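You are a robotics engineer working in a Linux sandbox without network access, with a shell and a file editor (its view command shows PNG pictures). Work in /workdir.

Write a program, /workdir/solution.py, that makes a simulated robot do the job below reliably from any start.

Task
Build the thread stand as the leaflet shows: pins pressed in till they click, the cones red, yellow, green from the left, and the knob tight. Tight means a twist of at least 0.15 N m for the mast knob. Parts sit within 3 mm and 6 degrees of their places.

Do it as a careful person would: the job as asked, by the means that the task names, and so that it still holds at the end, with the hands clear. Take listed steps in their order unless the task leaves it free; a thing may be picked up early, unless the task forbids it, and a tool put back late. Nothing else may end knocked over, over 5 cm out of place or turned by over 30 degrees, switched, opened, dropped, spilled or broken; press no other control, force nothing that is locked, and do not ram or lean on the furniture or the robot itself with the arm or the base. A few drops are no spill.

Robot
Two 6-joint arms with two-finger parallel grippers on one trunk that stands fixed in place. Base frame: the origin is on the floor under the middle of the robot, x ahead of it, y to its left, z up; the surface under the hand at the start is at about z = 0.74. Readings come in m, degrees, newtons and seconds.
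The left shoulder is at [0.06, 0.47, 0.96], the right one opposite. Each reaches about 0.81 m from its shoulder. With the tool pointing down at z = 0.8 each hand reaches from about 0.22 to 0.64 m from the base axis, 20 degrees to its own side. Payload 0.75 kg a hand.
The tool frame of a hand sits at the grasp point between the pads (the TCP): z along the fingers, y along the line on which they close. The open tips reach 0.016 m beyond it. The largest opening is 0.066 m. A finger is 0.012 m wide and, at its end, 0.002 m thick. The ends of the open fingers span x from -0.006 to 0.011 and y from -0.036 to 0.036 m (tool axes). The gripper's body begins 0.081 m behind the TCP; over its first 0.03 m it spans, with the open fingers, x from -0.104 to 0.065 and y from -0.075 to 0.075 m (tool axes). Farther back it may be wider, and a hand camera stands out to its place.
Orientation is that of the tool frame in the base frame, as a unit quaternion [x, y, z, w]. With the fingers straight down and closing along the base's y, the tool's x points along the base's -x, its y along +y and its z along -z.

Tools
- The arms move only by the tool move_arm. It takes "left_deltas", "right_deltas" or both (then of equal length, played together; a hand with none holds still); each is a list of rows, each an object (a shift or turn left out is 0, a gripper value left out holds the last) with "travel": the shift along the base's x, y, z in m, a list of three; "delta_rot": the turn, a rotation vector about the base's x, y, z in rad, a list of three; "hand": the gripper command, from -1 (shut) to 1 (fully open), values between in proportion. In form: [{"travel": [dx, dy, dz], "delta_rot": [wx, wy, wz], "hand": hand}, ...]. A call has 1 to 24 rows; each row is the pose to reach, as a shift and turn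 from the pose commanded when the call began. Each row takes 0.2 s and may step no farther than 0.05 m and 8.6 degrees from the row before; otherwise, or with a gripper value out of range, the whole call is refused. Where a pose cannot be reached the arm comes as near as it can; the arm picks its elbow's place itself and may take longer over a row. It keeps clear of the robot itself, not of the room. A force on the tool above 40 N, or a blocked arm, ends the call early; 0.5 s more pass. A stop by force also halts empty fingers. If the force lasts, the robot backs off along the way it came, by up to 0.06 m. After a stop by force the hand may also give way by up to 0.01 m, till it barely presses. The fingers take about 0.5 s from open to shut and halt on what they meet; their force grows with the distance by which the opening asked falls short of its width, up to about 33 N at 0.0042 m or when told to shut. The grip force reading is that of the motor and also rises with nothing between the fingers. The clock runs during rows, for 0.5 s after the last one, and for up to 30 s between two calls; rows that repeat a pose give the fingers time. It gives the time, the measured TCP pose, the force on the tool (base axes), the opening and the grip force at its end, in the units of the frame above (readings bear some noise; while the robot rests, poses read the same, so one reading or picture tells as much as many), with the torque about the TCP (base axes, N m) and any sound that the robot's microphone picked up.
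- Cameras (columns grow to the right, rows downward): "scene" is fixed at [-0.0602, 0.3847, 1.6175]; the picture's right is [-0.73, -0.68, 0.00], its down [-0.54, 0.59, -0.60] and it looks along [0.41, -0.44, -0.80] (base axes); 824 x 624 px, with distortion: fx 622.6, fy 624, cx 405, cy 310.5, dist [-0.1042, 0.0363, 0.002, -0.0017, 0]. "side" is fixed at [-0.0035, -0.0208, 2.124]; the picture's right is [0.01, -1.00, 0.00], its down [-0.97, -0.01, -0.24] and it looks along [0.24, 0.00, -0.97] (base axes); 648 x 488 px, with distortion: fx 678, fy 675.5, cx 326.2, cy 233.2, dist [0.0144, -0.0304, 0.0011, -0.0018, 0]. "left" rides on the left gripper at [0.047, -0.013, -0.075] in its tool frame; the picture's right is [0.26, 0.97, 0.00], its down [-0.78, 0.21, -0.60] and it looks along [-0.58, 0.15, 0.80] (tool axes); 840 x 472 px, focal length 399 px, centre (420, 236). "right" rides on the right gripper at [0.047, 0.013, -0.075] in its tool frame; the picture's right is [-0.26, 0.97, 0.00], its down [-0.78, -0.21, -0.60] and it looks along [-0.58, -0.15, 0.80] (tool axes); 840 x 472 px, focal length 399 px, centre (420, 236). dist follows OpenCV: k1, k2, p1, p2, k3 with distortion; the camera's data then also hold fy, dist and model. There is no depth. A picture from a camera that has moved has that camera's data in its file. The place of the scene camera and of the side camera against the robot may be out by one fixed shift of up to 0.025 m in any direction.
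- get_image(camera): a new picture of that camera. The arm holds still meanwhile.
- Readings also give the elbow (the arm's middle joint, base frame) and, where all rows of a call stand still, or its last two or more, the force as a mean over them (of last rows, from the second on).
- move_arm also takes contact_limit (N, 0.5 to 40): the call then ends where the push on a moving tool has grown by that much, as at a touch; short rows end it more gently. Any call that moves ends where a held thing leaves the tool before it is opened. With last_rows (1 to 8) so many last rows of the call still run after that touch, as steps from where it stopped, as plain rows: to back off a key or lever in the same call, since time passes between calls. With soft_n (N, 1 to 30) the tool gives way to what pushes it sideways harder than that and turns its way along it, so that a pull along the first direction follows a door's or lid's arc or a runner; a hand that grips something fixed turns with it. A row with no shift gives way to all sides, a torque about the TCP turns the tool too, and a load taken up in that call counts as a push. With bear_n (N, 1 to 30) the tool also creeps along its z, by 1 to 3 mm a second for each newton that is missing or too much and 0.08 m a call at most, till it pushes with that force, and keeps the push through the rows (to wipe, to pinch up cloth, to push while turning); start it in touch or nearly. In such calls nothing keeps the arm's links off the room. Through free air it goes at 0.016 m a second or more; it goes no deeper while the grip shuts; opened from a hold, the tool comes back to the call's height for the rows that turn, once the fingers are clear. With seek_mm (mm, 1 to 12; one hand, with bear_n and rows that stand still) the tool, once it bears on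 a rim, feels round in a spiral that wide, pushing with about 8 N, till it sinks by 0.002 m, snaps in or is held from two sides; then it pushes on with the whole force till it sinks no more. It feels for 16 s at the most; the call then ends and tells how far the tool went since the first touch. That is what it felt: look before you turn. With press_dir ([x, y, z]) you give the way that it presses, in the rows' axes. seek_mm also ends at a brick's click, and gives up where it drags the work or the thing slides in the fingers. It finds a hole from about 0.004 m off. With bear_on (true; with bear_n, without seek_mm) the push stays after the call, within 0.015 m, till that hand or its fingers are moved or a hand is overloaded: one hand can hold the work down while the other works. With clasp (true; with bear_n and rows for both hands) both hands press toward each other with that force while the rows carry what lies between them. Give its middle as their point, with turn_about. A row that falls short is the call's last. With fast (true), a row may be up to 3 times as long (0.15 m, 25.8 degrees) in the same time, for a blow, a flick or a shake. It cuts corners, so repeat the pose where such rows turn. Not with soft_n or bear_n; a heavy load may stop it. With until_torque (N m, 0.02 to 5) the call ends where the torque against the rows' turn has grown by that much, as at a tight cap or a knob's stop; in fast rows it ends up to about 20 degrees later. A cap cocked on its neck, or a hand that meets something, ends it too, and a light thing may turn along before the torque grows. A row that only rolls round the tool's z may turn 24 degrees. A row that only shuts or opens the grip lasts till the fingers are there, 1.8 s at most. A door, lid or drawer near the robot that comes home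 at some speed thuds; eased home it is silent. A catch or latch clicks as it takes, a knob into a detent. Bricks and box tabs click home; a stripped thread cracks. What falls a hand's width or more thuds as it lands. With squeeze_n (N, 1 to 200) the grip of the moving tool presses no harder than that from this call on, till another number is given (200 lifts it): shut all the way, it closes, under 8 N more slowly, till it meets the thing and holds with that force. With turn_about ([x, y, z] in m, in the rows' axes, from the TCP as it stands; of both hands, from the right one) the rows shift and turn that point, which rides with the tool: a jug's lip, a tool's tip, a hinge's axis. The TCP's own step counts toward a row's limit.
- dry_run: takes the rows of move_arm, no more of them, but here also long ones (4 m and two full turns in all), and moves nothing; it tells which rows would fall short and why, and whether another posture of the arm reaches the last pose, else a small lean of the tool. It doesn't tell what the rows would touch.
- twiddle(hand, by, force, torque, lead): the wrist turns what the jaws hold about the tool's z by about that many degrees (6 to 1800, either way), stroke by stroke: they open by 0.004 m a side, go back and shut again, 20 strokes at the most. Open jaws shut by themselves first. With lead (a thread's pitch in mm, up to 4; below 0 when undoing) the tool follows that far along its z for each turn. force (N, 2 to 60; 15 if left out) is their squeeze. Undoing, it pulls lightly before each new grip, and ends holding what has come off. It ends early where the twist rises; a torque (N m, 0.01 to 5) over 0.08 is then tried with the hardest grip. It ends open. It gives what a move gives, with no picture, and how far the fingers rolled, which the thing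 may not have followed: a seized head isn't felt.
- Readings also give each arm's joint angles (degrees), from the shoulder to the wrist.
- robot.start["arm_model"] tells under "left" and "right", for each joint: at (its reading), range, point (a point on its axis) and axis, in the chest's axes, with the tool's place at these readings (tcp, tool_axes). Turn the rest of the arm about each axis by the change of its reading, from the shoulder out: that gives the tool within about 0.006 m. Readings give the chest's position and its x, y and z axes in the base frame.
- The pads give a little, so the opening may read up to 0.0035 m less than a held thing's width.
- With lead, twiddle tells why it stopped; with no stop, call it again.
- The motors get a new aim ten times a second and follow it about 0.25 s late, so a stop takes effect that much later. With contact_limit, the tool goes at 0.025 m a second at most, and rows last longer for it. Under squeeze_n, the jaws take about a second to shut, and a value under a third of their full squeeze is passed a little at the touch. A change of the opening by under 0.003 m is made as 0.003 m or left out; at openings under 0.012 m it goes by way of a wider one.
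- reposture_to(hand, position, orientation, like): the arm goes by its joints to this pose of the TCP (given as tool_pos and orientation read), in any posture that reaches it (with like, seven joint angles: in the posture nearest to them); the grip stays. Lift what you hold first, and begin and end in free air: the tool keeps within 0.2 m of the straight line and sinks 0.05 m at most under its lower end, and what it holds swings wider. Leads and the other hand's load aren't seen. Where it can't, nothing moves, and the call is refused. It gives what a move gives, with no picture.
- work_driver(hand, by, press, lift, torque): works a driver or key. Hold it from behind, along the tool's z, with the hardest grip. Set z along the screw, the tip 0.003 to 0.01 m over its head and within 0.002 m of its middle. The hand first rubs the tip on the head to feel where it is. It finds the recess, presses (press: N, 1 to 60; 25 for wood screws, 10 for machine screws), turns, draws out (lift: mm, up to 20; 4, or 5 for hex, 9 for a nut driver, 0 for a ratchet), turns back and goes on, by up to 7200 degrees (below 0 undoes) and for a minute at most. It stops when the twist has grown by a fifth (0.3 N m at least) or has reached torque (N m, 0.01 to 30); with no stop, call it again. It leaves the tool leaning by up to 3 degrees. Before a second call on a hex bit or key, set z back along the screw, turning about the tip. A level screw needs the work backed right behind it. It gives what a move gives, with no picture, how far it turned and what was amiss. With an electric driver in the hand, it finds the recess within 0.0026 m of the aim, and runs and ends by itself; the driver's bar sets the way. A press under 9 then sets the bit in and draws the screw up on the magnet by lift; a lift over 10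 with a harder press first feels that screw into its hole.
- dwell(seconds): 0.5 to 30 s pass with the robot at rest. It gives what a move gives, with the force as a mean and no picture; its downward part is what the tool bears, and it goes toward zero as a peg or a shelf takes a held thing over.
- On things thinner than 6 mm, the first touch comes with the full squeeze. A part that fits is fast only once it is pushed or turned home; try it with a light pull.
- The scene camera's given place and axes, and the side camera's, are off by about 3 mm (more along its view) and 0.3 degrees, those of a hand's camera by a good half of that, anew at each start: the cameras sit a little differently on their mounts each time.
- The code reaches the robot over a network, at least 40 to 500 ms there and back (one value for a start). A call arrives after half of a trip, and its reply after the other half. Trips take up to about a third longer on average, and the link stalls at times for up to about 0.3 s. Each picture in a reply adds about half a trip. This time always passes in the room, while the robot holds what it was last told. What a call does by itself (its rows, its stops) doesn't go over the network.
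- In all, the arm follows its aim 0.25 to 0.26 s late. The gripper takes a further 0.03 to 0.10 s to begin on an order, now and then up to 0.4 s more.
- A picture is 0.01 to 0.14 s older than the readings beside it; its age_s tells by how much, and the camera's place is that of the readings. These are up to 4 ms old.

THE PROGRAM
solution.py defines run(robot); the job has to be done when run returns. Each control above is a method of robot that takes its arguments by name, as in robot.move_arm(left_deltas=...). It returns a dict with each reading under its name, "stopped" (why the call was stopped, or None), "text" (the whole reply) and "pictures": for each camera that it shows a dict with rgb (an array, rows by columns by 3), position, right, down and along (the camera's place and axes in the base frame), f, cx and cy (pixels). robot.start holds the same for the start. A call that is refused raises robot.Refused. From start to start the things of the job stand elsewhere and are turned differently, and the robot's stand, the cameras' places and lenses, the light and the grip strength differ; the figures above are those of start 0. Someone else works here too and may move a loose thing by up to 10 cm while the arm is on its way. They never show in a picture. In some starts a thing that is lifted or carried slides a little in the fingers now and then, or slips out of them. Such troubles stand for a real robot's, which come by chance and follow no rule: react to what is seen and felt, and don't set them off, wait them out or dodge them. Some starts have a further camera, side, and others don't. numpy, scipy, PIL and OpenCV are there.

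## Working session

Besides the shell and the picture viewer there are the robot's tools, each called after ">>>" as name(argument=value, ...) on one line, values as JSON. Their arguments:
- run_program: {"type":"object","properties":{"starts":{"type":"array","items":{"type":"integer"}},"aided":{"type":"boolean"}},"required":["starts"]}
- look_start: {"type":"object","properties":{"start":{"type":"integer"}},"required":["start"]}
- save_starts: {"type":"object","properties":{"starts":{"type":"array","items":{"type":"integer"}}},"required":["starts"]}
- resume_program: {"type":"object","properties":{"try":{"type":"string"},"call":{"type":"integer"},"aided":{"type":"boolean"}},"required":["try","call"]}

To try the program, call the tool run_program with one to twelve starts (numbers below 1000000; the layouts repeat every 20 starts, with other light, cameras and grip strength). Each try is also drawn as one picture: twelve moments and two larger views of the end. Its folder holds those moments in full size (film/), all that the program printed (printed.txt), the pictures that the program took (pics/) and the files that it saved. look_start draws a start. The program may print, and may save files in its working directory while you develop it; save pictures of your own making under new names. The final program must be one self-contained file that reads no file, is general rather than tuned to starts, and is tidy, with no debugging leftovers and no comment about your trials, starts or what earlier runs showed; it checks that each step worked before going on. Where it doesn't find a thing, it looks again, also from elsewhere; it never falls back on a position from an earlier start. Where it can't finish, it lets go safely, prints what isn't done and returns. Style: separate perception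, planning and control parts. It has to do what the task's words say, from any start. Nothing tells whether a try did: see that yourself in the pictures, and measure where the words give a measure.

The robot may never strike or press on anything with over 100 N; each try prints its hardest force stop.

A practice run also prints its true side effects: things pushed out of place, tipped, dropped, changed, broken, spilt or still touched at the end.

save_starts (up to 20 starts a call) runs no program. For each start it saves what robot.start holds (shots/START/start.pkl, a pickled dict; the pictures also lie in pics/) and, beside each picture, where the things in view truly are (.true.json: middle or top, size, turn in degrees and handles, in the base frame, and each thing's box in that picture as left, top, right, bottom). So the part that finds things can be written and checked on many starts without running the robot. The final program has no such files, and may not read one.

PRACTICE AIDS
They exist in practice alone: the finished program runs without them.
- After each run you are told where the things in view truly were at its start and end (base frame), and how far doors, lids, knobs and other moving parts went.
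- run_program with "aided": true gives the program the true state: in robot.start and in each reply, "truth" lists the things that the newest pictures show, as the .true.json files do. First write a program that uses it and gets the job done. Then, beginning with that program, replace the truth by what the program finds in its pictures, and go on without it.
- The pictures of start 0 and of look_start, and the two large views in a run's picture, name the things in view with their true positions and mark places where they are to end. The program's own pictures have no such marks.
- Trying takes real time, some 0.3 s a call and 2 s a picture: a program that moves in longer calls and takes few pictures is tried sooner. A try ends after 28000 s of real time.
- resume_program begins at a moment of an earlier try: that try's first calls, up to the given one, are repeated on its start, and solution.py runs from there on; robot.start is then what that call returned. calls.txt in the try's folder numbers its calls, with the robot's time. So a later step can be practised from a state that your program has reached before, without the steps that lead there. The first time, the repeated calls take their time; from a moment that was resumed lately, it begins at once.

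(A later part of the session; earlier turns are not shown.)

```bash
cd /workdir; ls; wc -l src/*.py dev/*.py; cat src/00_head.py src/10_kit.py
```

```text
dev
pics
runs
shots
solution.py
src
start0
   119 src/00_head.py
   306 src/10_kit.py
   415 src/20_perception.py
   143 src/30_calibration.py
   319 src/40_planning.py
   247 src/50_control.py
   241 src/70_job.py
   316 src/80_steps.py
   172 src/90_run.py
    70 dev/ba0.py
    23 dev/cal1.py
    29 dev/cal2.py
    15 dev/cone.py
    17 dev/cone2.py
     6 dev/cone3.py
     7 dev/ed.py
    38 dev/err0.py
    25 dev/exp.py
    12 dev/exp_pins.py
     1 dev/faults.py
    16 dev/final.py
    17 dev/fine.py
     9 dev/fine2.py
    14 dev/fine3.py
    11 dev/fine4.py
    11 dev/fine5.py
    25 dev/fing0.py
    67 dev/fing1.py
    25 dev/fr0.py
    10 dev/hist.py
    45 dev/ikfit.py
    41 dev/kin0.py
    14 dev/knob.py
     7 dev/lg.py
    72 dev/lib.py
    16 dev/mksurv.py
    21 dev/mksurv2.py
    19 dev/mkviews.py
    15 dev/mont.py
    13 dev/moved.py
    16 dev/ov0.py
    21 dev/plat.py
    38 dev/play.py
    26 dev/reach.py
    14 dev/reach2.py
    37 dev/rec.py
    10 dev/rp1.py
    16 dev/rp2.py
    12 dev/shelf.py
    18 dev/sol.py
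    13 dev/stair.py
    13 dev/stair2.py
    30 dev/stiff.py
    10 dev/sv.py
    27 dev/sv2.py
    11 dev/sv3.py
    10 dev/t1.py
    16 dev/t2.py
    15 dev/t3.py
    10 dev/t4.py
    14 dev/t5.py
    12 dev/t6.py
     5 dev/top.py
    12 dev/trace.py
    70 dev/vis0.py
  3465 total
"""Builds the thread stand: pins, holders, cones, mast, thread guide and knob.

The file runs from the bottom layer up: geometry, the kit's shapes, perception, arm
calibration, planning, control, and the job itself. Lengths are in metres. Places are in the
stand frame: origin on the board under the middle of the base plate, x toward the mast socket,
y to the left, z up.
"""
from collections import Counter, namedtuple
from functools import lru_cache
from itertools import islice, product, takewhile

import cv2
import numpy as np
from scipy.linalg import block_diag
from scipy.spatial.transform import Rotation

MM = 0.001
DEG = np.pi / 180
X, Y, Z = np.eye(3)
TWIST_UNITS = np.repeat([MM, DEG], 3)


class Setback(Exception):
    """A step did not work out; the message says what was seen or felt."""


class Stopped(Setback):
    """The robot ended a move early."""


# ==================================================================================================
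# Geometry
# ==================================================================================================

def unit(v):
    v = np.asarray(v, float)
    return v / np.maximum(np.linalg.norm(v, axis=-1, keepdims=True), 1e-12)


def norm(v):
    return float(np.linalg.norm(v))


def skew(v):
    return np.array([[0, -v[2], v[1]], [v[2], 0, -v[0]], [-v[1], v[0], 0]])


def turn(w):
    """The rotation matrix of a rotation vector."""
    angle = norm(w)
    if angle < 1e-12:
        return np.eye(3)
    k = skew(w) / angle
    return np.eye(3) + np.sin(angle) * k + (1 - np.cos(angle)) * k @ k


def rotvec(rotation):
    return Rotation.from_matrix(rotation).as_rotvec()


def pose(place=(0, 0, 0), rotation=None):
    t = np.eye(4)
    t[:3, 3] = place
    if rotation is not None:
        t[:3, :3] = rotation
    return t


def inverse(t):
    return pose(-t[:3, :3].T @ t[:3, 3], t[:3, :3].T)


def carry(t, points):
    return np.asarray(points) @ t[:3, :3].T + t[:3, 3]


def shifted(t, shift):
    return pose(t[:3, 3] + shift, t[:3, :3])


def swung(t, centre, w):
    """The pose t turned by the rotation vector w about a point."""
    r = turn(w)
    return pose(centre + r @ (t[:3, 3] - centre), r @ t[:3, :3])


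def nudged(t, twist):
    """The pose t shifted by twist[:3] and turned about its own origin by twist[3:]."""
    return pose(t[:3, 3] + twist[:3], turn(twist[3:]) @ t[:3, :3])


def gap(to, origin):
    """The twist that nudges one pose onto another."""
    return np.r_[to[:3, 3] - origin[:3, 3], rotvec(to[:3, :3] @ origin[:3, :3].T)]


def lever(arm):
    """Maps a twist about one point to the same motion about a point that lies `arm` from it."""
    m = np.eye(6)
    m[:3, 3:] = -skew(arm)
    return m


def spread(shift, angle):
    """A twist covariance from standard deviations in millimetres and degrees."""
    return np.diag(np.r_[np.broadcast_to(shift, 3) * MM, np.broadcast_to(angle, 3) * DEG] ** 2)


def heading(t):
    return np.arctan2(t[1, 0], t[0, 0])


def lean(t):
    """The angle between a pose's z axis and the vertical."""
    return np.arccos(np.clip(t[2, 2], -1, 1))


def wrapped(angle, period=2 * np.pi):
    return (angle + period / 2) % period - period / 2


# ==================================================================================================
# The shapes of the kit and of the grippers
# ==================================================================================================

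BOARD_HEIGHT = 0.749                      # of the board's top over the floor
TABLE_TOP = -9 * MM
BOARD_MIDDLE = np.array([8.2, 0, -0.6]) * MM
BOARD_HALF = np.array([165, 400]) * MM
PLATE_HALF = np.array([64, 135]) * MM
PLATE_TOP = 15.6 * MM
HOLES = [np.array([-20 * MM, y * MM, PLATE_TOP]) for y in (85, 0, -85)]       # from the left
HOLE_RADIUS = 4.15 * MM
RACK_HOLES = [np.array([-102, y, 3.3]) * MM for y in (-200, -260, -320)]      # their floors
SOCKET = np.array([43, 0, 45.7]) * MM
SOCKET_OUTER, SOCKET_INNER = 12.45 * MM, 9 * MM                               # half widths

# One finger in the tool frame, with y counted outward from the face that grips.
FINGER_EDGES = np.array([[[-1.43, -0.05, 16.25], [-14.54, 3.58, -20]],
                         [[-1.43, -0.05, 16.25], [8.5, -0.02, 16.27]],
                         [[8.8, 5.03, 12.3], [14.54, 16.08, -15]]]) * MM
FINGER_HULLS = [np.array([[-1.5, 0, 16.3], [8.5, 0, 16.3], [8.5, 3, 16.3], [-31, 8, -66],
                          [-31, 45, -66], [21, 29, -47], [21, 5, -47]]) * MM,
                np.array([[28, 5, -44], [32, 6, -50], [29, 24, -45], [33, 25, -51], [20, 7, -59],
                          [20, 27, -59], [0, 9, -68], [0, 30, -68], [18, 5, -42],
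                          [20, 27, -44]]) * MM]
TIP = np.array([3.5, 0, 16.25]) * MM      # between the ends of the fingers
FULL_OPENING = 66 * MM


GRIPPER_BOXES = np.array([[[-104, -75, -111], [65, 75, -81]], [[-104, -45, -150], [45, 45, -111]],
                          [[-45, -45, -240], [45, 45, -150]]]) * MM

# A box, or a cylinder about its z axis, by the pose of its middle and its half sizes.
Solid = namedtuple("Solid", "pose half is_round")


def box(low, high, frame=np.eye(4)):
    low, high = np.asarray(low, float), np.asarray(high, float)
    return Solid(frame @ pose((low + high) / 2), (high - low) / 2, False)


def cylinder(radius, bottom, top):
    return Solid(pose(Z * (bottom + top) / 2), np.array([radius, radius, (top - bottom) / 2]), True)


def surface_points(solid, step):
    """Points all over a solid's surface."""
    axes = [np.linspace(-half, half, int(np.ceil(2 * half / step)) + 1) for half in solid.half]
    if solid.is_round:
        points = np.vstack([ring(z * Z, solid.half[0], 12)[:, :3] for z in axes[2]])
    else:
        points = np.stack(np.meshgrid(*axes), -1).reshape(-1, 3)
        points = points[np.isclose(np.abs(points), solid.half).any(1)]
    return carry(solid.pose, points)


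def finger_points(points, sign, opening):
    return points * [1, sign, 1] + sign * opening / 2 * Y


@lru_cache(64)
def gripper_points(opening):
    """Points all over a gripper, in its tool frame."""
    parts = np.linspace(0, 1, 9)[:, None, None]
    hull = FINGER_HULLS[0]
    finger = np.vstack([((1 - parts) * hull[[0, 1, 2, 2, 0]] + parts * hull[[3, 6, 4, 5, 4]]).reshape(-1, 3),
                        FINGER_HULLS[1]])
    return np.vstack([finger_points(finger, sign, opening) for sign in (1, -1)]
                     + [surface_points(box(*corners), step * MM)
                        for corners, step in zip(GRIPPER_BOXES, (16, 30, 30))])


def gripper_solids(tool, opening):
    fingers = [box([-33 * MM, -opening / 2 - 45 * MM, -81 * MM], [33 * MM, opening / 2 + 45 * MM, -15 * MM], tool),
               box([-14 * MM, -opening / 2 - 16 * MM, -15 * MM], [15 * MM, opening / 2 + 16 * MM, TIP[2]], tool)]
    return fingers + [box(*corners, tool) for corners in GRIPPER_BOXES]


# The low things that parts rest on, and on which the fingers may close in: the table, the board,
# the plate and the blocks around it, the rack for the pins and the two rails.
RESTS = [box(*np.array(corners) * MM) for corners in (
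    [(-400, -900, -200), (600, 900, -9)], [(-157, -400, -100), (173, 400, 0)],
    [(-64, -135, 0), (64, 135, 15.6)], [(-71, -147, 0), (71, -111, 10)], [(-71, 111, 0), (71, 147, 10)],
    [(-121, -351, 0), (-83, -169, 14)], [(36, -206, 0), (149, -196, 10)], [(36, -336, 0), (149, -326, 10)])]
BOARD = RESTS[1]
# Besides these, the arms keep off the socket and out of the space behind the board, where the
# leaflet leans, and of that beside it.
FIXTURES = RESTS + [box(SOCKET * X - SOCKET_OUTER * (X + Y), SOCKET + SOCKET_OUTER * (X + Y)),
                    box([0, -0.23, 0], [0.2, 0.23, 0.34], pose([0.178, 0, -0.009], turn(Y * 25 * DEG))),
                    box([-0.3, 0.425, 0], [0.4, 0.9, 0.13])]
# In the robot's base frame: its own platform, and the space outside its shoulders.
SURROUNDINGS = [box([-0.4, -0.7, 0], [0.196, 0.7, 0.835]),
                box([-0.4, 0.6, 0], [1, 0.9, 2]), box([-0.4, -0.9, 0], [1, -0.6, 2])]


def camera_mount(side):
    """The nominal pose of a hand's camera in its tool frame; side is 1 for left, -1 for right."""
    along = unit([-0.5762, 0.1533 * side, 0.8028])
    right = unit([0.2565 * side, 0.9665, 0])
    right = unit(right - along * (right @ along))
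    return pose([0.047, -0.01254 * side, -0.0751], np.c_[right, np.cross(along, right), along])


# An edge is sampled as rows of (point, tangent, direction that leads off the surface).
def line(a, b, outward, count):
    a, b = np.asarray(a, float), np.asarray(b, float)
    along = 0.04 + 0.92 * (np.arange(count) + 0.5) / count
    return np.hstack([a + np.outer(along, b - a), np.tile(unit(b - a), (count, 1)),
                      np.tile(outward, (count, 1))])


def ring(centre, radius, count, start=0.0, end=2 * np.pi):
    angle = start + (np.arange(count) + 0.5) * (end - start) / count
    out = np.c_[np.cos(angle), np.sin(angle), np.zeros(count)]
    return np.hstack([centre + radius * out, np.cross(Z, out), out])


def rectangle(centre, half, step):
    """The four sides of a level rectangle."""
    hx, hy = np.broadcast_to(half, 2)
    return [line(centre + s * a - b, centre + s * a + b, unit(s * a), max(3, int(2 * norm(b) / step)))
            for a, b in ((hx * X, hy * Y), (hy * Y, hx * X)) for s in (1, -1)]


def facing(edge, eye):
    """The cosine between the wall under a sampled edge and the line of sight to it."""
    return (unit(eye - edge[:, :3]) * edge[:, 6:]).sum(1)


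def prism_edges(foot, top, eye, step):
    """The edges in sight of a convex body between two level polygons, given counter-clockwise."""
    walls = unit(np.cross(np.roll(foot, -1, 0) - foot, top - foot))
    edges = [np.empty((0, 9))]
    for i, wall in enumerate(walls):
        after = (i + 1) % len(foot)
        for a, b, other in ((top[i], top[after], Z), (foot[i], foot[after], -Z), (foot[i], top[i], walls[i - 1])):
            sights = np.array([wall, other]) @ unit(eye - (a + b) / 2)
            if sights.prod() < 0 or (sights.min() > 0.12 and wall @ other < 0.5):
                edges.append(line(a, b, unit(wall + other), max(2, int(norm(b - a) / step))))
    return np.vstack(edges)


def polygon(width, corners, height):
    """The corners of a regular polygon of a width across its flats, with a flat toward x."""
    return ring(height * Z, width / 2 / np.cos(np.pi / corners), corners)[:, :3]


def box_edges(solid, eye, step):
    foot, top = (carry(solid.pose, solid.half * [[1, 1, z], [-1, 1, z], [-1, -1, z], [1, -1, z]]) for z in (-1, 1))
    return prism_edges(foot, top, eye, step)


def flanks(bottom, top, eye, count):
    """The two straight outlines of a frustum, whose ends are given as (radius, height)."""
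    (r0, z0), (r1, z1) = np.array([bottom, top]) * MM
    at_eye = r0 + (r1 - r0) * (eye[2] - z0) / (z1 - z0)
    half = np.arccos(np.clip(at_eye / max(norm(eye[:2]), 1e-6), -1, 1))
    ways = [turn(Z * (np.arctan2(eye[1], eye[0]) + sign * half)) @ X for sign in (1, -1)]
    edges = np.vstack([line(r0 * way + z0 * Z, r1 * way + z1 * Z, way, count) for way in ways])
    return edges if 0.1 < half < np.pi - 0.1 else edges[:0]


def rim(radius, height, face, eye, count):
    """What is in sight of the rim of a round end that faces up (1) or down (-1)."""
    edge = ring(height * MM * Z, radius * MM, count)
    return edge if face * unit(eye - height * MM * Z)[2] > 0.15 else edge[facing(edge, eye) > 0.1]


def mouth(edge, eye, face=1):
    """The edge of a hole in a part's top (1) or foot (-1), if that is in sight."""
    return edge if face * unit(eye - edge[0, :3])[2] > 0.3 else edge[:0]


# ---- the parts: each has its origin in the middle of its foot, and z up as it is fitted -----------

PIN_LENGTH, PEG_LENGTH = 87 * MM, 10.3 * MM
HOLDER_HEIGHT, CONE_HEIGHT, KNOB_HEIGHT, GUIDE_HEIGHT = 30 * MM, 105 * MM, 16 * MM, 8.6 * MM
MAST_SHOULDER, MAST_STUB, MAST_LENGTH = 184.5 * MM, 192.5 * MM, 206 * MM
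EYES = [np.array([-63, y, 0]) * MM for y in (85, 0, -85)]
GUIDE_BAR = box([-12 * MM, -100 * MM, 0], [12 * MM, 100 * MM, GUIDE_HEIGHT])
GUIDE_ARMS = [box(eye + [8 * MM, -3 * MM, 0], [-12 * MM, eye[1] + 3 * MM, GUIDE_HEIGHT]) for eye in EYES]
GUIDE_RINGS = [Solid(pose(eye + GUIDE_HEIGHT / 2 * Z), np.array([8 * MM, 8 * MM, GUIDE_HEIGHT / 2]), True)
               for eye in EYES]
MAST_BOXES = [box([-7 * MM, -7 * MM, 0], [7 * MM, 7 * MM, MAST_SHOULDER]),
              box([-4.7 * MM, -4.7 * MM, MAST_SHOULDER], [4.7 * MM, 4.7 * MM, MAST_STUB])]


def pin_edges(eye):
    return [rim(3.8, 87, 1, eye, 16), flanks((6, 80), (3.8, 87), eye, 3), flanks((6, 12), (6, 80), eye, 16),
            rim(6, 10.3, -1, eye, 10), flanks((3.8, 2), (3.8, 9), eye, 3), rim(3, 0, -1, eye, 8)]


def holder_edges(eye):
    bore = polygon(12.4 * MM, 8, HOLDER_HEIGHT)
    bore = np.vstack([line(a, b, unit((a + b) * [1, 1, 0]), 2) for a, b in zip(bore, np.roll(bore, 1, 0))])
    return [prism_edges(polygon(36.3 * MM, 8, 0), polygon(29.7 * MM, 8, HOLDER_HEIGHT), eye, 3.5 * MM), mouth(bore, eye)]


def cone_edges(eye):
    return [flanks((28.1, 13), (20.65, 91), eye, 20), rim(12.65, 105, 1, eye, 20), rim(12.65, 97.3, -1, eye, 14),
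            rim(24.6, 0, -1, eye, 14), mouth(ring(CONE_HEIGHT * Z, 9.7 * MM, 20), eye)]


def mast_edges(eye):
    return [box_edges(MAST_BOXES[0], eye, 4.5 * MM), box_edges(MAST_BOXES[1], eye, 2 * MM),
            flanks((2.4, 194), (2.4, 205), eye, 8)]


def guide_edges(eye):
    top = GUIDE_HEIGHT * Z
    edges = [box_edges(GUIDE_BAR, eye, 6 * MM), mouth(np.vstack(rectangle(top, 5.05 * MM, 2.5 * MM)), eye)]
    for arm, centre in zip(GUIDE_ARMS, EYES):
        lengthwise = box_edges(arm, eye, 7 * MM)
        edges += [lengthwise[np.abs(lengthwise[:, 3]) > 0.9],
                  ring(centre + top, 8 * MM, 10, 0.6, 2 * np.pi - 0.6), mouth(ring(centre + top, 3.5 * MM, 8), eye)]
    return edges


def knob_edges(eye):
    return [rim(14.4, 16, 1, eye, 36), flanks((14.8, 5.5), (14.8, 15.5), eye, 3), rim(14.4, 5, -1, eye, 24),
            flanks((8, 0.5), (8, 4.5), eye, 2), rim(8, 0, -1, eye, 12),
            mouth(ring(KNOB_HEIGHT * Z, 2.9 * MM, 8), eye), mouth(ring(0 * Z, 2.9 * MM, 8), eye, -1)]


# `repeat` is the turn about z after which a part looks the same (0 if it is round).
Kind = namedtuple("Kind", "name solids edges repeat")

PIN = Kind("pin", [cylinder(4 * MM, 0, PIN_LENGTH), cylinder(6 * MM, PEG_LENGTH, 83 * MM)], pin_edges, 0)
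HOLDER = Kind("holder", [cylinder(19 * MM, 0, 15 * MM), cylinder(16.5 * MM, 0, HOLDER_HEIGHT)], holder_edges, np.pi / 4)
CONE = Kind("cone", [cylinder(r * MM, 0, z * MM) for r, z in ((28, 35), (25.5, 58), (23, 80), (21, 96), (13, 105))],
            cone_edges, 0)
MAST = Kind("mast", MAST_BOXES + [cylinder(2.5 * MM, MAST_STUB, MAST_LENGTH)], mast_edges, np.pi / 2)
GUIDE = Kind("thread guide", [GUIDE_BAR] + GUIDE_ARMS + GUIDE_RINGS, guide_edges, 2 * np.pi)
KNOB = Kind("knob", [cylinder(15 * MM, 5 * MM, KNOB_HEIGHT), cylinder(8 * MM, 0, KNOB_HEIGHT)], knob_edges, 0)

# A way for a part to rest: its pose but for place and heading, the level cuts through it by which
# it is spotted, as (height in mm, colour, whether the colour ends there), and the cost of setting
# it down so. The first of a part's stances is that in which it is laid out.
Stance = namedtuple("Stance", "pose cuts cost")


def stances(kind, colour):
    def stance(tilt, along, height, cuts, cost=np.inf):
        """Tilted by some degrees, with the point so many millimetres along its axis at a height."""
        return Stance(pose(height * MM * Z, turn(Y * tilt * DEG)) @ pose(-along * MM * Z),
                      [cut if isinstance(cut, tuple) else (cut, colour, True) for cut in cuts], cost)

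    thread = [(height, colour, False) for height in (14, 50, 88)]
    return {"pin": [stance(0, 0, 3.3, [90]), stance(90, 43, 6, [7], 2.5), stance(0, 0, 0, [86])],
            "holder": [stance(0, 0, 0, [29.5], 0.6), stance(96.3, 15, 16.4, [20], 2.5), stance(180, 0, 30, [29.5])],
            "cone": [stance(0, 0, 0, thread + [(104.5, "black", True)], 0.6), stance(95.5, 52, 24.3, [30], 4)],
            "mast": [stance(90, 103, 17, [23.5, 19]), stance(90, 103, 7, [13.5, 9], 2.5)],
            "thread guide": [stance(0, 0, 10, [18]), stance(0, 0, 0, [8], 0.6)],
            "knob": [stance(0, 0, 0, [15.5], 0.6), stance(180, 0, 16, [10.5]), stance(90, 10.5, 14.8, [18], 2.5)],
            }[kind.name]


def is_oblong(kind, t):
    """Whether a part at some pose has a heading that matters."""
    return kind is GUIDE or 0.5 < lean(t) < np.pi - 0.5


def ground(points):
    """The height of the broad flat top, of the plate, the board or the table, under some points."""
    on_plate = (np.abs(points[..., :2]) < PLATE_HALF).all(-1)
    on_board = (np.abs(points[..., :2] - BOARD_MIDDLE[:2]) < BOARD_HALF).all(-1)
    return np.select([on_plate, on_board], [PLATE_TOP, 0], TABLE_TOP)


def is_low(solid):
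    return any(solid is rest for rest in RESTS)


def placed(solids, t):
    return [solid._replace(pose=t @ solid.pose) for solid in solids]


def distances(points, solids):
    """The distance from each point to the nearest solid; below zero inside it."""
    least = np.ones(len(points))
    for solid in solids:
        local = np.abs(carry(inverse(solid.pose), points))
        if solid.is_round:
            local[:, 0], local[:, 1] = np.hypot(local[:, 0], local[:, 1]), 0
        over = local - solid.half
        least = np.minimum(least, np.linalg.norm(np.maximum(over, 0), axis=1) + np.minimum(over.max(1), 0))
    return least


def blocked(eye, points, solids, swell=0.0):
    """Which points lie behind or inside a solid, as seen from a place."""
    hit = np.zeros(len(points), bool)
    for solid in solids:
        local, half = inverse(solid.pose), solid.half + swell
        start = carry(local, eye)
        run = carry(local, points) - start + 1e-12
        bounds = np.sort([(-half - start) / run, (half - start) / run], axis=0)
        if solid.is_round:
            flat = (run[:, :2] ** 2).sum(1)
            nearest = -(run[:, :2] @ start[:2]) / flat
            chord = np.sqrt(np.maximum(nearest ** 2 - (start[:2] @ start[:2] - half[0] ** 2) / flat, 0))
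            bounds[:, :, :2] = np.array([nearest - chord, nearest + chord])[..., None]
        hit |= np.maximum(bounds[0].max(1), 0) < np.minimum(bounds[1].min(1), 1)
    return hit
```

```bash
cd /workdir; cat src/20_perception.py
```

```text
# ==================================================================================================
# Perception: pictures, and fitting shapes to their edges
# ==================================================================================================

# A set of sampled edges. Going outward over them, the named channel of the picture rises
# (sign 1), falls (-1) or just changes (0).
Trace = namedtuple("Trace", "edges channel sign")
Fit = namedtuple("Fit", "pose information found expected")

# Each colour is a list of soft limits (tone, value that rules it out, value that allows it). The
# tones are the logarithms of red over green, blue over green and brightness, less those of wood.
RED, BLUE, BRIGHT = range(3)
USUAL_WOOD = (0.1, -0.22, 5.2)
GREY = [(BLUE, 0.07, 0.17), (RED, -0.24, -0.17), (RED, 0.06, -0.01)]
COLOURS = {"grey": GREY,
           "white": GREY + [(BRIGHT, -0.1, 0.12)],
           "dark": [(BLUE, 0.0, 0.1), (RED, -0.28, -0.2), (RED, 0.15, 0.05), (BRIGHT, -0.3, -0.55)],
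           "black": [(BRIGHT, -1.0, -1.5), (RED, 0.8, 0.6), (RED, -0.45, -0.3)],
           "red": [(RED, 0.6, 0.85)],
           "green": [(RED, -0.35, -0.55), (BLUE, 0.05, -0.1)],
           "yellow": [(BLUE, -0.55, -0.8), (RED, 0.3, 0.2)],
           "orange": [(RED, 0.12, 0.22), (RED, 0.85, 0.7), (BLUE, -0.12, -0.28)]}


class View:
    """One picture and the pose of its camera, with a mask and solids that hide parts of the scene."""

    def __init__(self, picture):
        self.rgb = picture["rgb"].astype(np.float32)
        self.size = np.array(self.rgb.shape[1::-1])
        self.focal = np.array([picture["f"], picture.get("fy", picture["f"])])
        self.centre = np.array([picture["cx"], picture["cy"]]) - 0.5
        self.distortion = np.asarray(picture.get("dist", np.zeros(5)), float)
        axes = np.array([picture["right"], picture["down"], picture["along"]]).T
        self.read_pose = pose(picture["position"], Rotation.from_matrix(axes).as_matrix())
        self.pose = self.read_pose
        self.hidden = np.zeros(self.rgb.shape[:2], np.uint8)
        self.taken = np.zeros_like(self.hidden)           # the pixels of parts that have been recognised
        self.screens, self.arm_screens = [], []
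        self.is_placed = False
        self.channels = {"colour": self.rgb}

    @property
    def eye(self):
        return self.pose[:3, 3]

    def channel(self, name):
        """The picture as one quantity; the colour ratios do not depend on shading."""
        if name not in self.channels:
            r, g, b = cv2.split(cv2.GaussianBlur(self.rgb, (0, 0), 0.7) + 10)
            self.channels["light"] = 60 * np.log((r + g + b) / 3 + 10)
            self.channels["blue"] = 400 * np.clip((b - r) / (b + r), -0.2, 0.12)
        return self.channels[name]

    def likeness(self, colour):
        """How much each pixel is of a colour, from 0 to 1, judged against the board's wood."""
        if "tones" not in self.channels:
            r, g, b = cv2.split(np.log(cv2.GaussianBlur(self.rgb, (0, 0), 0.8) + 8))
            tones = np.dstack([r - g, b - g, (r + g + b) / 3])
            board = surface_points(box([-0.15, -0.39, MM], [0.16, 0.39, MM]), 10 * MM)
            board = board[(np.abs(board[:, :2]) > PLATE_HALF).any(1)]
            pixels = np.rint(self.project(board[self.sees(board)])).astype(int)
            wood = np.median(tones[pixels[:, 1], pixels[:, 0]], axis=0) if len(pixels) > 20 else USUAL_WOOD
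            self.channels["tones"] = tones - np.float32(wood)
        tones = self.channels["tones"]
        return np.prod([np.clip((tones[..., tone] - no) / (yes - no), 0, 1) for tone, no, yes in COLOURS[colour]], 0)

    def project(self, points):
        local = (np.asarray(points) - self.eye) @ self.pose[:3, :3]
        flat = local[..., :2] / np.maximum(local[..., 2:], 2 * MM)
        if self.distortion.any():
            k1, k2, p1, p2, k3 = self.distortion
            x, y = flat[..., 0], flat[..., 1]
            rr = np.minimum(x * x + y * y, 1.2)
            gain = 1 + rr * (k1 + rr * (k2 + rr * k3))
            flat = np.stack([x * gain + 2 * p1 * x * y + p2 * (rr + 2 * x * x),
                             y * gain + 2 * p2 * x * y + p1 * (rr + 2 * y * y)], -1)
        return flat * self.focal + self.centre

    def rays(self, pixels):
        flat = (np.asarray(pixels, float).reshape(-1, 1, 2) - self.centre) / self.focal
        flat = cv2.undistortPoints(flat, np.eye(3), self.distortion)[:, 0]
        return unit(np.c_[flat, np.ones(len(flat))] @ self.pose[:3, :3].T)

    def on_level(self, pixels, height):
        """Where the rays through some pixels meet a level plane."""
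        rays = self.rays(pixels)
        return self.eye + rays * ((height - self.eye[2]) / np.minimum(rays[:, 2:], -1e-3))

    def shows(self, pixels):
        """Which pixels lie inside the picture and are not masked."""
        inside = ((pixels > 2) & (pixels < self.size - 3)).all(-1)
        at = np.clip(np.rint(pixels), 0, self.size - 1).astype(int)
        return inside & (self.hidden[at[..., 1], at[..., 0]] == 0)

    def sees(self, points):
        """Which points are in the picture and in plain sight."""
        ahead = (points - self.eye) @ self.pose[:3, 2] > 10 * MM
        return ahead & self.shows(self.project(points)) & ~blocked(self.eye, points, self.screens)

    def sample(self, image, pixels):
        at = np.asarray(pixels, np.float32)
        return cv2.remap(image, at[..., 0], at[..., 1], cv2.INTER_LINEAR,
                         borderMode=cv2.BORDER_REPLICATE)

    def mask(self, mask, points, margin):
        """Marks in a mask the convex body spanned by some points."""
        ahead = points[(points - self.eye) @ self.pose[:3, 2] > 4 * MM]
        if len(ahead) >= 3:
            hull = cv2.convexHull(np.clip(self.project(ahead), -9000, 9000).astype(np.int32))
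            cv2.fillConvexPoly(mask, hull, 1)
            cv2.polylines(mask, [hull], True, 1, 2 * margin)

    def normals(self, edges, t):
        """The pixels of sampled edges at the pose t, and their outward normals in the picture."""
        at = self.project(carry(t, edges[:, :3]))
        along = unit(self.project(carry(t, edges[:, :3] + 1e-4 * edges[:, 3:6])) - at)
        outward = self.project(carry(t, edges[:, :3] + 1e-4 * edges[:, 6:])) - at
        normal = along[:, ::-1] * [1, -1]
        return at, normal * np.where((normal * outward).sum(1) < 0, -1, 1)[:, None]


def match_edges(view, trace, t, reach):
    """Looks across each sampled edge for the step in the picture that belongs to it.

    Returns the model points, pixels and normals of the matches, and how many were in sight.
    """
    edges = trace.edges[view.sees(carry(t, trace.edges[:, :3]))]
    if not len(edges):
        return np.empty((0, 3)), np.empty((0, 2)), np.empty((0, 2)), 0
    at, normal = view.normals(edges, t)
    offsets = np.arange(-reach - 1.5, reach + 1.6, 0.5)
    across = at[:, None] + offsets[:, None] * normal[:, None]
    along = (normal[:, ::-1] * [1, -1])[:, None]
    profile = sum(view.sample(view.channel(trace.channel), across + s * along) for s in (-1, 0, 1)) / 3
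    step, offsets = profile[:, 4:] - profile[:, :-4], offsets[2:-2]
    if step.ndim == 3:
        step = np.linalg.norm(step, axis=2) / 1.7
    else:
        step = step * trace.sign if trace.sign else np.abs(step)
    before, here, after = step[:, :-2], step[:, 1:-1], step[:, 2:]
    score = np.where((here >= before) & (here >= after) & (here > 5), here, 0)
    best = np.argmax(score * np.exp(-0.5 * (offsets[1:-1] / reach) ** 2), axis=1)
    pick = np.arange(len(at)), best
    bend = np.minimum(before[pick] - 2 * here[pick] + after[pick], -1e-6)
    pixels = at + normal * (offsets[best + 1] + 0.25 * (before[pick] - after[pick]) / bend)[:, None]
    good = (score[pick] > 0) & view.shows(pixels)
    return edges[good, :3], pixels[good], normal[good], len(edges)


def fit_shape(views, shape, guess, covariance, reaches, start=None):
    """Fits the pose of a rigid shape to one or more views, with a prior about `guess`.

    shape(eye) lists the traces seen from a point in the shape's own frame. The edges are
    looked for within each of the `reaches` (pixels) in turn.
    """
    t = guess if start is None else start
    prior = np.linalg.inv(covariance)
    for reach in reaches:
        matches = [(view, match_edges(view, trace, t, reach)) for view in views
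                   for trace in shape(carry(inverse(t), view.eye))]
        scale = max(reach / 3, 0.8)
        for _ in range(4):
            misses, slopes = [np.empty(0)], [np.empty((0, 6))]
            for view, (points, pixels, normals, _) in matches:
                points = carry(t, points)
                at = view.project(points)
                slope = np.stack([((view.project(points + 1e-5 * axis) - at) * normals).sum(1) / 1e-5
                                  for axis in (X, Y, Z)], 1)
                misses.append(((at - pixels) * normals).sum(1))
                slopes.append(np.hstack([slope, np.cross(points - t[:3, 3], slope)]))
            miss, slope = np.concatenate(misses), np.vstack(slopes)
            weight = 1 / (1 + (miss / scale) ** 2) ** 2 / scale ** 2
            information = slope.T @ (slope * weight[:, None])
            t = nudged(t, -np.linalg.solve(information + prior,
                                           slope.T @ (weight * miss) + prior @ gap(t, guess)))
    return Fit(t, information, int((np.abs(miss) < 1.2).sum()), sum(m[3] for _, m in matches))


def best_shift(view, traces, poses, span, stride=2):
    """Slides a shape's outline over the picture, at each of some poses, to where it fits best.

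    Returns the best of the poses, the shift in pixels and the mean edge strength there.
    """
    gradients = {}
    for name in {trace.channel for trace in traces}:
        smooth = cv2.GaussianBlur(view.channel(name), (0, 0), stride)
        gradient = np.stack([cv2.Sobel(smooth, cv2.CV_32F, 1, 0), cv2.Sobel(smooth, cv2.CV_32F, 0, 1)], -1)
        gradient *= ((view.hidden == 0) / (np.linalg.norm(gradient, axis=2) + 20))[..., None]
        gradients[name] = np.pad(gradient, ((1, 1), (1, 1), (0, 0)))
    steps = np.arange(-span, span + 1, stride)
    shifts = np.stack(np.meshgrid(steps, steps), -1).reshape(-1, 2)
    results = []
    for t in poses:
        score, count = np.zeros(len(shifts)), 1
        for trace in traces:
            at, normal = view.normals(trace.edges, t)
            near = ((at > -span) & (at < view.size + span)).all(1)
            cell = np.clip(np.rint(at[near]).astype(int) + shifts[:, None] + 1, 0, view.size + 1)
            rise = (gradients[trace.channel][cell[..., 1], cell[..., 0]] * normal[near]).sum(2)
            score += (rise * trace.sign if trace.sign else np.abs(rise)).sum(1)
            count += view.shows(at).sum()
        results.append((score.max(), t, shifts[score.argmax()], count))
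    score, t, shift, count = max(results, key=lambda result: result[0])
    return t, shift, score / count


# ---- the fingers, and the landmarks that place a camera -------------------------------------------

def finger_shape(opening, channel):
    edges = [line(*finger_points(edge, sign, opening), outward, count) for sign in (1, -1)
             for edge, outward, count in zip(FINGER_EDGES, (-sign * Y, -sign * Y, Z), (16, 6, 14))]
    return lambda eye: [Trace(np.vstack(edges), channel, int(channel == "light"))]


def find_mount(view, side, opening):
    """The true pose of a hand's camera in the tool frame, from the fingers in its picture."""
    view.pose = camera_mount(side)
    to_tool = lever(-view.eye)
    covariance = to_tool @ spread(1.2, 0.17) @ to_tool.T
    traces = finger_shape(opening, "light")(view.eye)
    _, shift, _ = best_shift(view, traces, [pose()], 24)
    sideways = view.pose[:3, :2] @ (shift / view.focal) * norm(TIP - view.eye)
    rough = fit_shape([view], finger_shape(opening, "light"), pose(), covariance, (8, 5, 3), pose(sideways))
    fit = fit_shape([view], finger_shape(opening, "colour"), pose(), covariance, (2, 2), rough.pose)
    if fit.found < 0.6 * fit.expected:
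        return Fit(view.pose, np.linalg.inv(spread(1.2, 0.17)), 0, fit.expected)
    return fit._replace(pose=inverse(fit.pose) @ view.pose,
                        information=to_tool.T @ (fit.information / 4 + np.linalg.inv(covariance)) @ to_tool)


def hide_fingers(view, tool, opening, margin=7):
    for sign in (1, -1):
        for hull in FINGER_HULLS:
            view.mask(view.hidden, carry(tool, finger_points(hull, sign, opening)), margin)


def find_plate(view):
    """Roughly where the stand seems to be in a picture: a blue rectangle with wood around it."""
    cell = 4 * MM
    x, y = np.meshgrid(np.arange(-0.35, 0.35, cell), np.arange(-0.45, 0.45, cell))
    ground = np.stack([x, y, np.full_like(x, PLATE_TOP)], -1)
    pixels = view.project(ground)
    seen = view.shows(pixels)
    blue = view.sample(view.channel("blue"), pixels)
    if seen.mean() < 0.1:
        return None
    blue = np.float32(np.tanh((blue - np.mean(np.percentile(blue[seen], [10, 90]))) / 15) * seen)
    around = np.stack(np.meshgrid(*[np.arange(-48, 49) * cell] * 2), -1)
    results = []
    for yaw in np.radians(np.arange(-24, 25, 4)):
        beyond = (np.abs(around @ turn(Z * yaw)[:2, :2]) - PLATE_HALF).max(-1)
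        inside, border = beyond < 0, (beyond > 8 * MM) & (beyond < 40 * MM)
        score = cv2.filter2D(blue, -1, np.float32(inside / inside.sum() - border / border.sum()),
                             borderType=cv2.BORDER_CONSTANT)
        results.append((score.max(), ground.reshape(-1, 3)[score.argmax()], yaw))
    score, place, yaw = max(results, key=lambda result: result[0])
    return pose(place - PLATE_TOP * Z, turn(Z * yaw)) if score > 0.7 else None


def board_rim(eye):
    rim = np.vstack(rectangle(BOARD_MIDDLE, BOARD_HALF, 14 * MM))
    behind_leaflet = (rim[:, 6] > 0.5) & (np.abs(rim[:, 1]) < 0.24)
    return rim[(facing(rim, eye) < 0) & ~behind_leaflet]


def rough_landmarks(eye, near_level=None):
    """The outlines of the blue plate on the wooden board, and of the board on the table.

    The plate's colour may end at the top or at the foot of a wall that faces the camera, so those
    edges are taken at `near_level`, or left out.
    """
    plate = np.vstack(rectangle(PLATE_TOP * Z, PLATE_HALF, 8 * MM))
    near = facing(plate, eye) > 0.05
    if near_level is None:
        plate = plate[~near]
    else:
        plate[near, 2] = near_level
    holes = np.vstack([ring(hole, HOLE_RADIUS, 8) for hole in HOLES])
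    return [Trace(plate, "blue", -1), Trace(np.vstack([board_rim(eye), holes]), "blue", 1)]


def fine_landmarks(eye):
    """The sharp edges of the plate, its holes and its socket, and the rim of the board."""
    plate = np.vstack(rectangle(PLATE_TOP * Z, PLATE_HALF, 7 * MM))
    side = facing(plate, eye)
    edges = [plate[(side < 0) | (side > 0.12)], board_rim(eye)]
    edges += [ring(hole, HOLE_RADIUS, 10) for hole in HOLES]
    edges += rectangle(SOCKET, SOCKET_OUTER, 5 * MM) + rectangle(SOCKET, SOCKET_INNER, 5 * MM)
    return [Trace(np.vstack(edges), "colour", 0)]


def find_camera(view, covariance):
    """Fits a camera's pose to the landmarks, given the covariance of its present pose.

    The fit's information matrix is that of a twist of the camera.
    """
    predicted = view.pose
    to_origin = lever(-view.eye)
    prior = to_origin @ covariance @ to_origin.T
    sigma = np.sqrt(np.diag(covariance))
    doubt = view.focal[0] * (sigma[3:].max() + sigma[:3].max() / max(view.eye[2], 0.1))
    seen = find_plate(view) if doubt > 12 else None
    fits = []
    for reaches, level in (((), None), ((12, 8, 5), None), ((24, 16, 10, 5), PLATE_TOP), ((24, 16, 10, 5), 0.0)):
        rough = pose() if seen is None else seen
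        if reaches:
            rough = fit_shape([view], lambda eye: rough_landmarks(eye, level), pose(), prior, reaches, rough).pose
        fits.append(fit_shape([view], fine_landmarks, pose(), prior, (6, 4, 2.5, 2), rough))
        if fits[-1].found > 0.9 * fits[-1].expected:
            break
    best = max(fits, key=lambda fit: fit.found)
    # A much weaker prior leaves the picture's own word, which is what the calibration needs.
    fit = fit_shape([view], fine_landmarks, best.pose, 100 * prior, (2,))
    return fit._replace(pose=inverse(fit.pose) @ predicted,
                        information=to_origin.T @ fit.information @ to_origin)


# ---- the parts ------------------------------------------------------------------------------------

def part_shape(kind):
    def shape(eye):
        edges = np.vstack(kind.edges(eye))
        hidden = blocked(eye, edges[:, :3], kind.solids, -2.6 * MM if kind.solids[0].is_round else -0.4 * MM)
        return [Trace(edges[~hidden], "colour", 0)]
    return shape


def fit_part(views, kind, guess, covariance, reaches=(9, 6, 4, 2.5, 2), start=None):
    """Fits a part's pose near a guess; the turn of a round part about its axis is left alone."""
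    if not kind.repeat:
        free = np.eye(6)
        free[3:, 3:] -= 0.999 * np.outer(guess[:3, 2], guess[:3, 2])
        covariance = free @ covariance @ free
    return fit_shape(views, part_shape(kind), guess, covariance, reaches, start)


def spot(views, kind, stance, count):
    """The likeliest poses for a part in a stance, by the colours on level cuts through it."""
    cell = 2 * MM
    x, y = np.meshgrid(np.arange(-0.2, 0.26, cell), np.arange(-0.5, 0.46, cell))
    floor = np.dstack([x, y, ground(np.dstack([x, y]))])
    solids = placed(kind.solids, stance.pose)
    steps = int(np.hypot(*np.vstack([surface_points(s, 0.05) for s in solids]).T[:2]).max() / cell) + 8
    around = np.stack(np.meshgrid(*[np.arange(-steps, steps + 1) * cell] * 2, [0.0]), -1).reshape(-1, 3)
    yaws = np.radians(np.arange(0, 360 if is_oblong(kind, stance.pose) else 1, 5))
    scores = np.zeros((len(yaws), *x.shape), np.float32)
    for height, colour, bordered in stance.cuts:
        level = floor + height * MM * Z
        total, weight = np.zeros(x.shape, np.float32), np.full(x.shape, 0.2, np.float32)
        for view in views:
            pixels = view.project(level)
            seen = view.shows(pixels) & (view.sample(view.taken, pixels) == 0)
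            seen = seen * np.minimum(0.3 / np.linalg.norm(level - view.eye, axis=2), 1.2) ** 3
            total += view.sample(view.likeness(colour), pixels) * seen
            weight += seen
        cut = [s for s in solids if distances(s.pose[None, :3, 3] * [1, 1, 0] + height * MM * Z, [s])[0] < 0]
        for score, yaw in zip(scores, yaws):
            beyond = distances(around @ turn(Z * yaw) + height * MM * Z, cut).reshape(2 * steps + 1, -1)
            inside, border = beyond < 0, (beyond > 4 * MM) & (beyond < 14 * MM)
            kernel = np.float32(inside / inside.sum() - bordered * border / border.sum()) / len(stance.cuts)
            score += cv2.filter2D(total / weight, -1, kernel, borderType=cv2.BORDER_CONSTANT)
    beside = (x > -0.16) & (x < np.where(np.abs(y) < 0.23, 0.18, 0.23)) & (y > -0.47) & (y < 0.43)
    best, headings = scores.max(0) * np.where(floor[..., 2] < 0, 0.6 * beside, 1), yaws[scores.argmax(0)]
    poses = []
    while len(poses) < count and best.max() > 0.2:
        at = np.unravel_index(best.argmax(), best.shape)
        poses.append(pose(floor[at], turn(Z * headings[at])) @ stance.pose)
        best[np.hypot(x - x[at], y - y[at]) < 12 * MM] = 0
    return poses


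def match(fit):
    """How well a fit is borne out: the share of its edges that were found, less for few edges."""
    return fit.found / (fit.expected + 12)


def fit_near(views, kind, guess, covariance):
    """Fits a part from its guessed pose and from others around that; the more, the worse it goes."""
    starts = np.random.default_rng(0).normal(size=(30, 6)) @ np.linalg.cholesky(covariance).T
    best = fit_part(views, kind, guess, covariance, (12, 8, 5, 3, 2))
    for tried, twist in enumerate(starts):
        if match(best) > 0.85 - 0.01 * tried:
            break
        best = max(best, fit_part(views, kind, guess, covariance, start=nudged(guess, 1.3 * twist)), key=match)
    return best


def middle(kind, t):
    """The place of the middle of a part's axis."""
    return carry(t, max(solid.pose[2, 3] + solid.half[2] for solid in kind.solids) / 2 * Z)


def fit_resting(views, kind, guess, shift=5):
    """Fits a part that rests on something level, trying the turns that its colours cannot tell."""
    guesses = [guess]
    if kind is not GUIDE and is_oblong(kind, guess):
        guesses.append(swung(guess, middle(kind, guess), Z * np.pi))
    elif kind is HOLDER:
        guesses = [guess @ pose(rotation=turn(Z * angle)) for angle in np.radians([0, 15, 30])]
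    doubt = spread([shift, shift, 0.4], [0.3, 0.3, 6])
    return max((fit_part(views, kind, t, doubt) for t in guesses), key=match)


def fit_leaning(views, kind, guess):
    """Fits a part that may lie any way near a guess, since it can lean on something."""
    centre, random = middle(kind, guess), np.random.default_rng(0)
    views = sorted((view for view in views if view.sees(centre[None])[0]), key=lambda view: norm(view.eye - centre))
    swing = 12 * DEG if kind in (PIN, MAST, GUIDE) else 45 * DEG
    starts = [shifted(swung(guess, centre, swing * random.normal(size=3)), (3 * random.normal(size=3) + 4 * Z) * MM)
              for _ in range(40)]
    fits = [fit_part(views[:3], kind, t, spread(8, 15), (14, 9, 5, 3)) for t in starts]
    return max((fit_near(views, kind, fit.pose, spread(2, 6)) for fit in sorted(fits, key=match)[-3:]), key=match)
```

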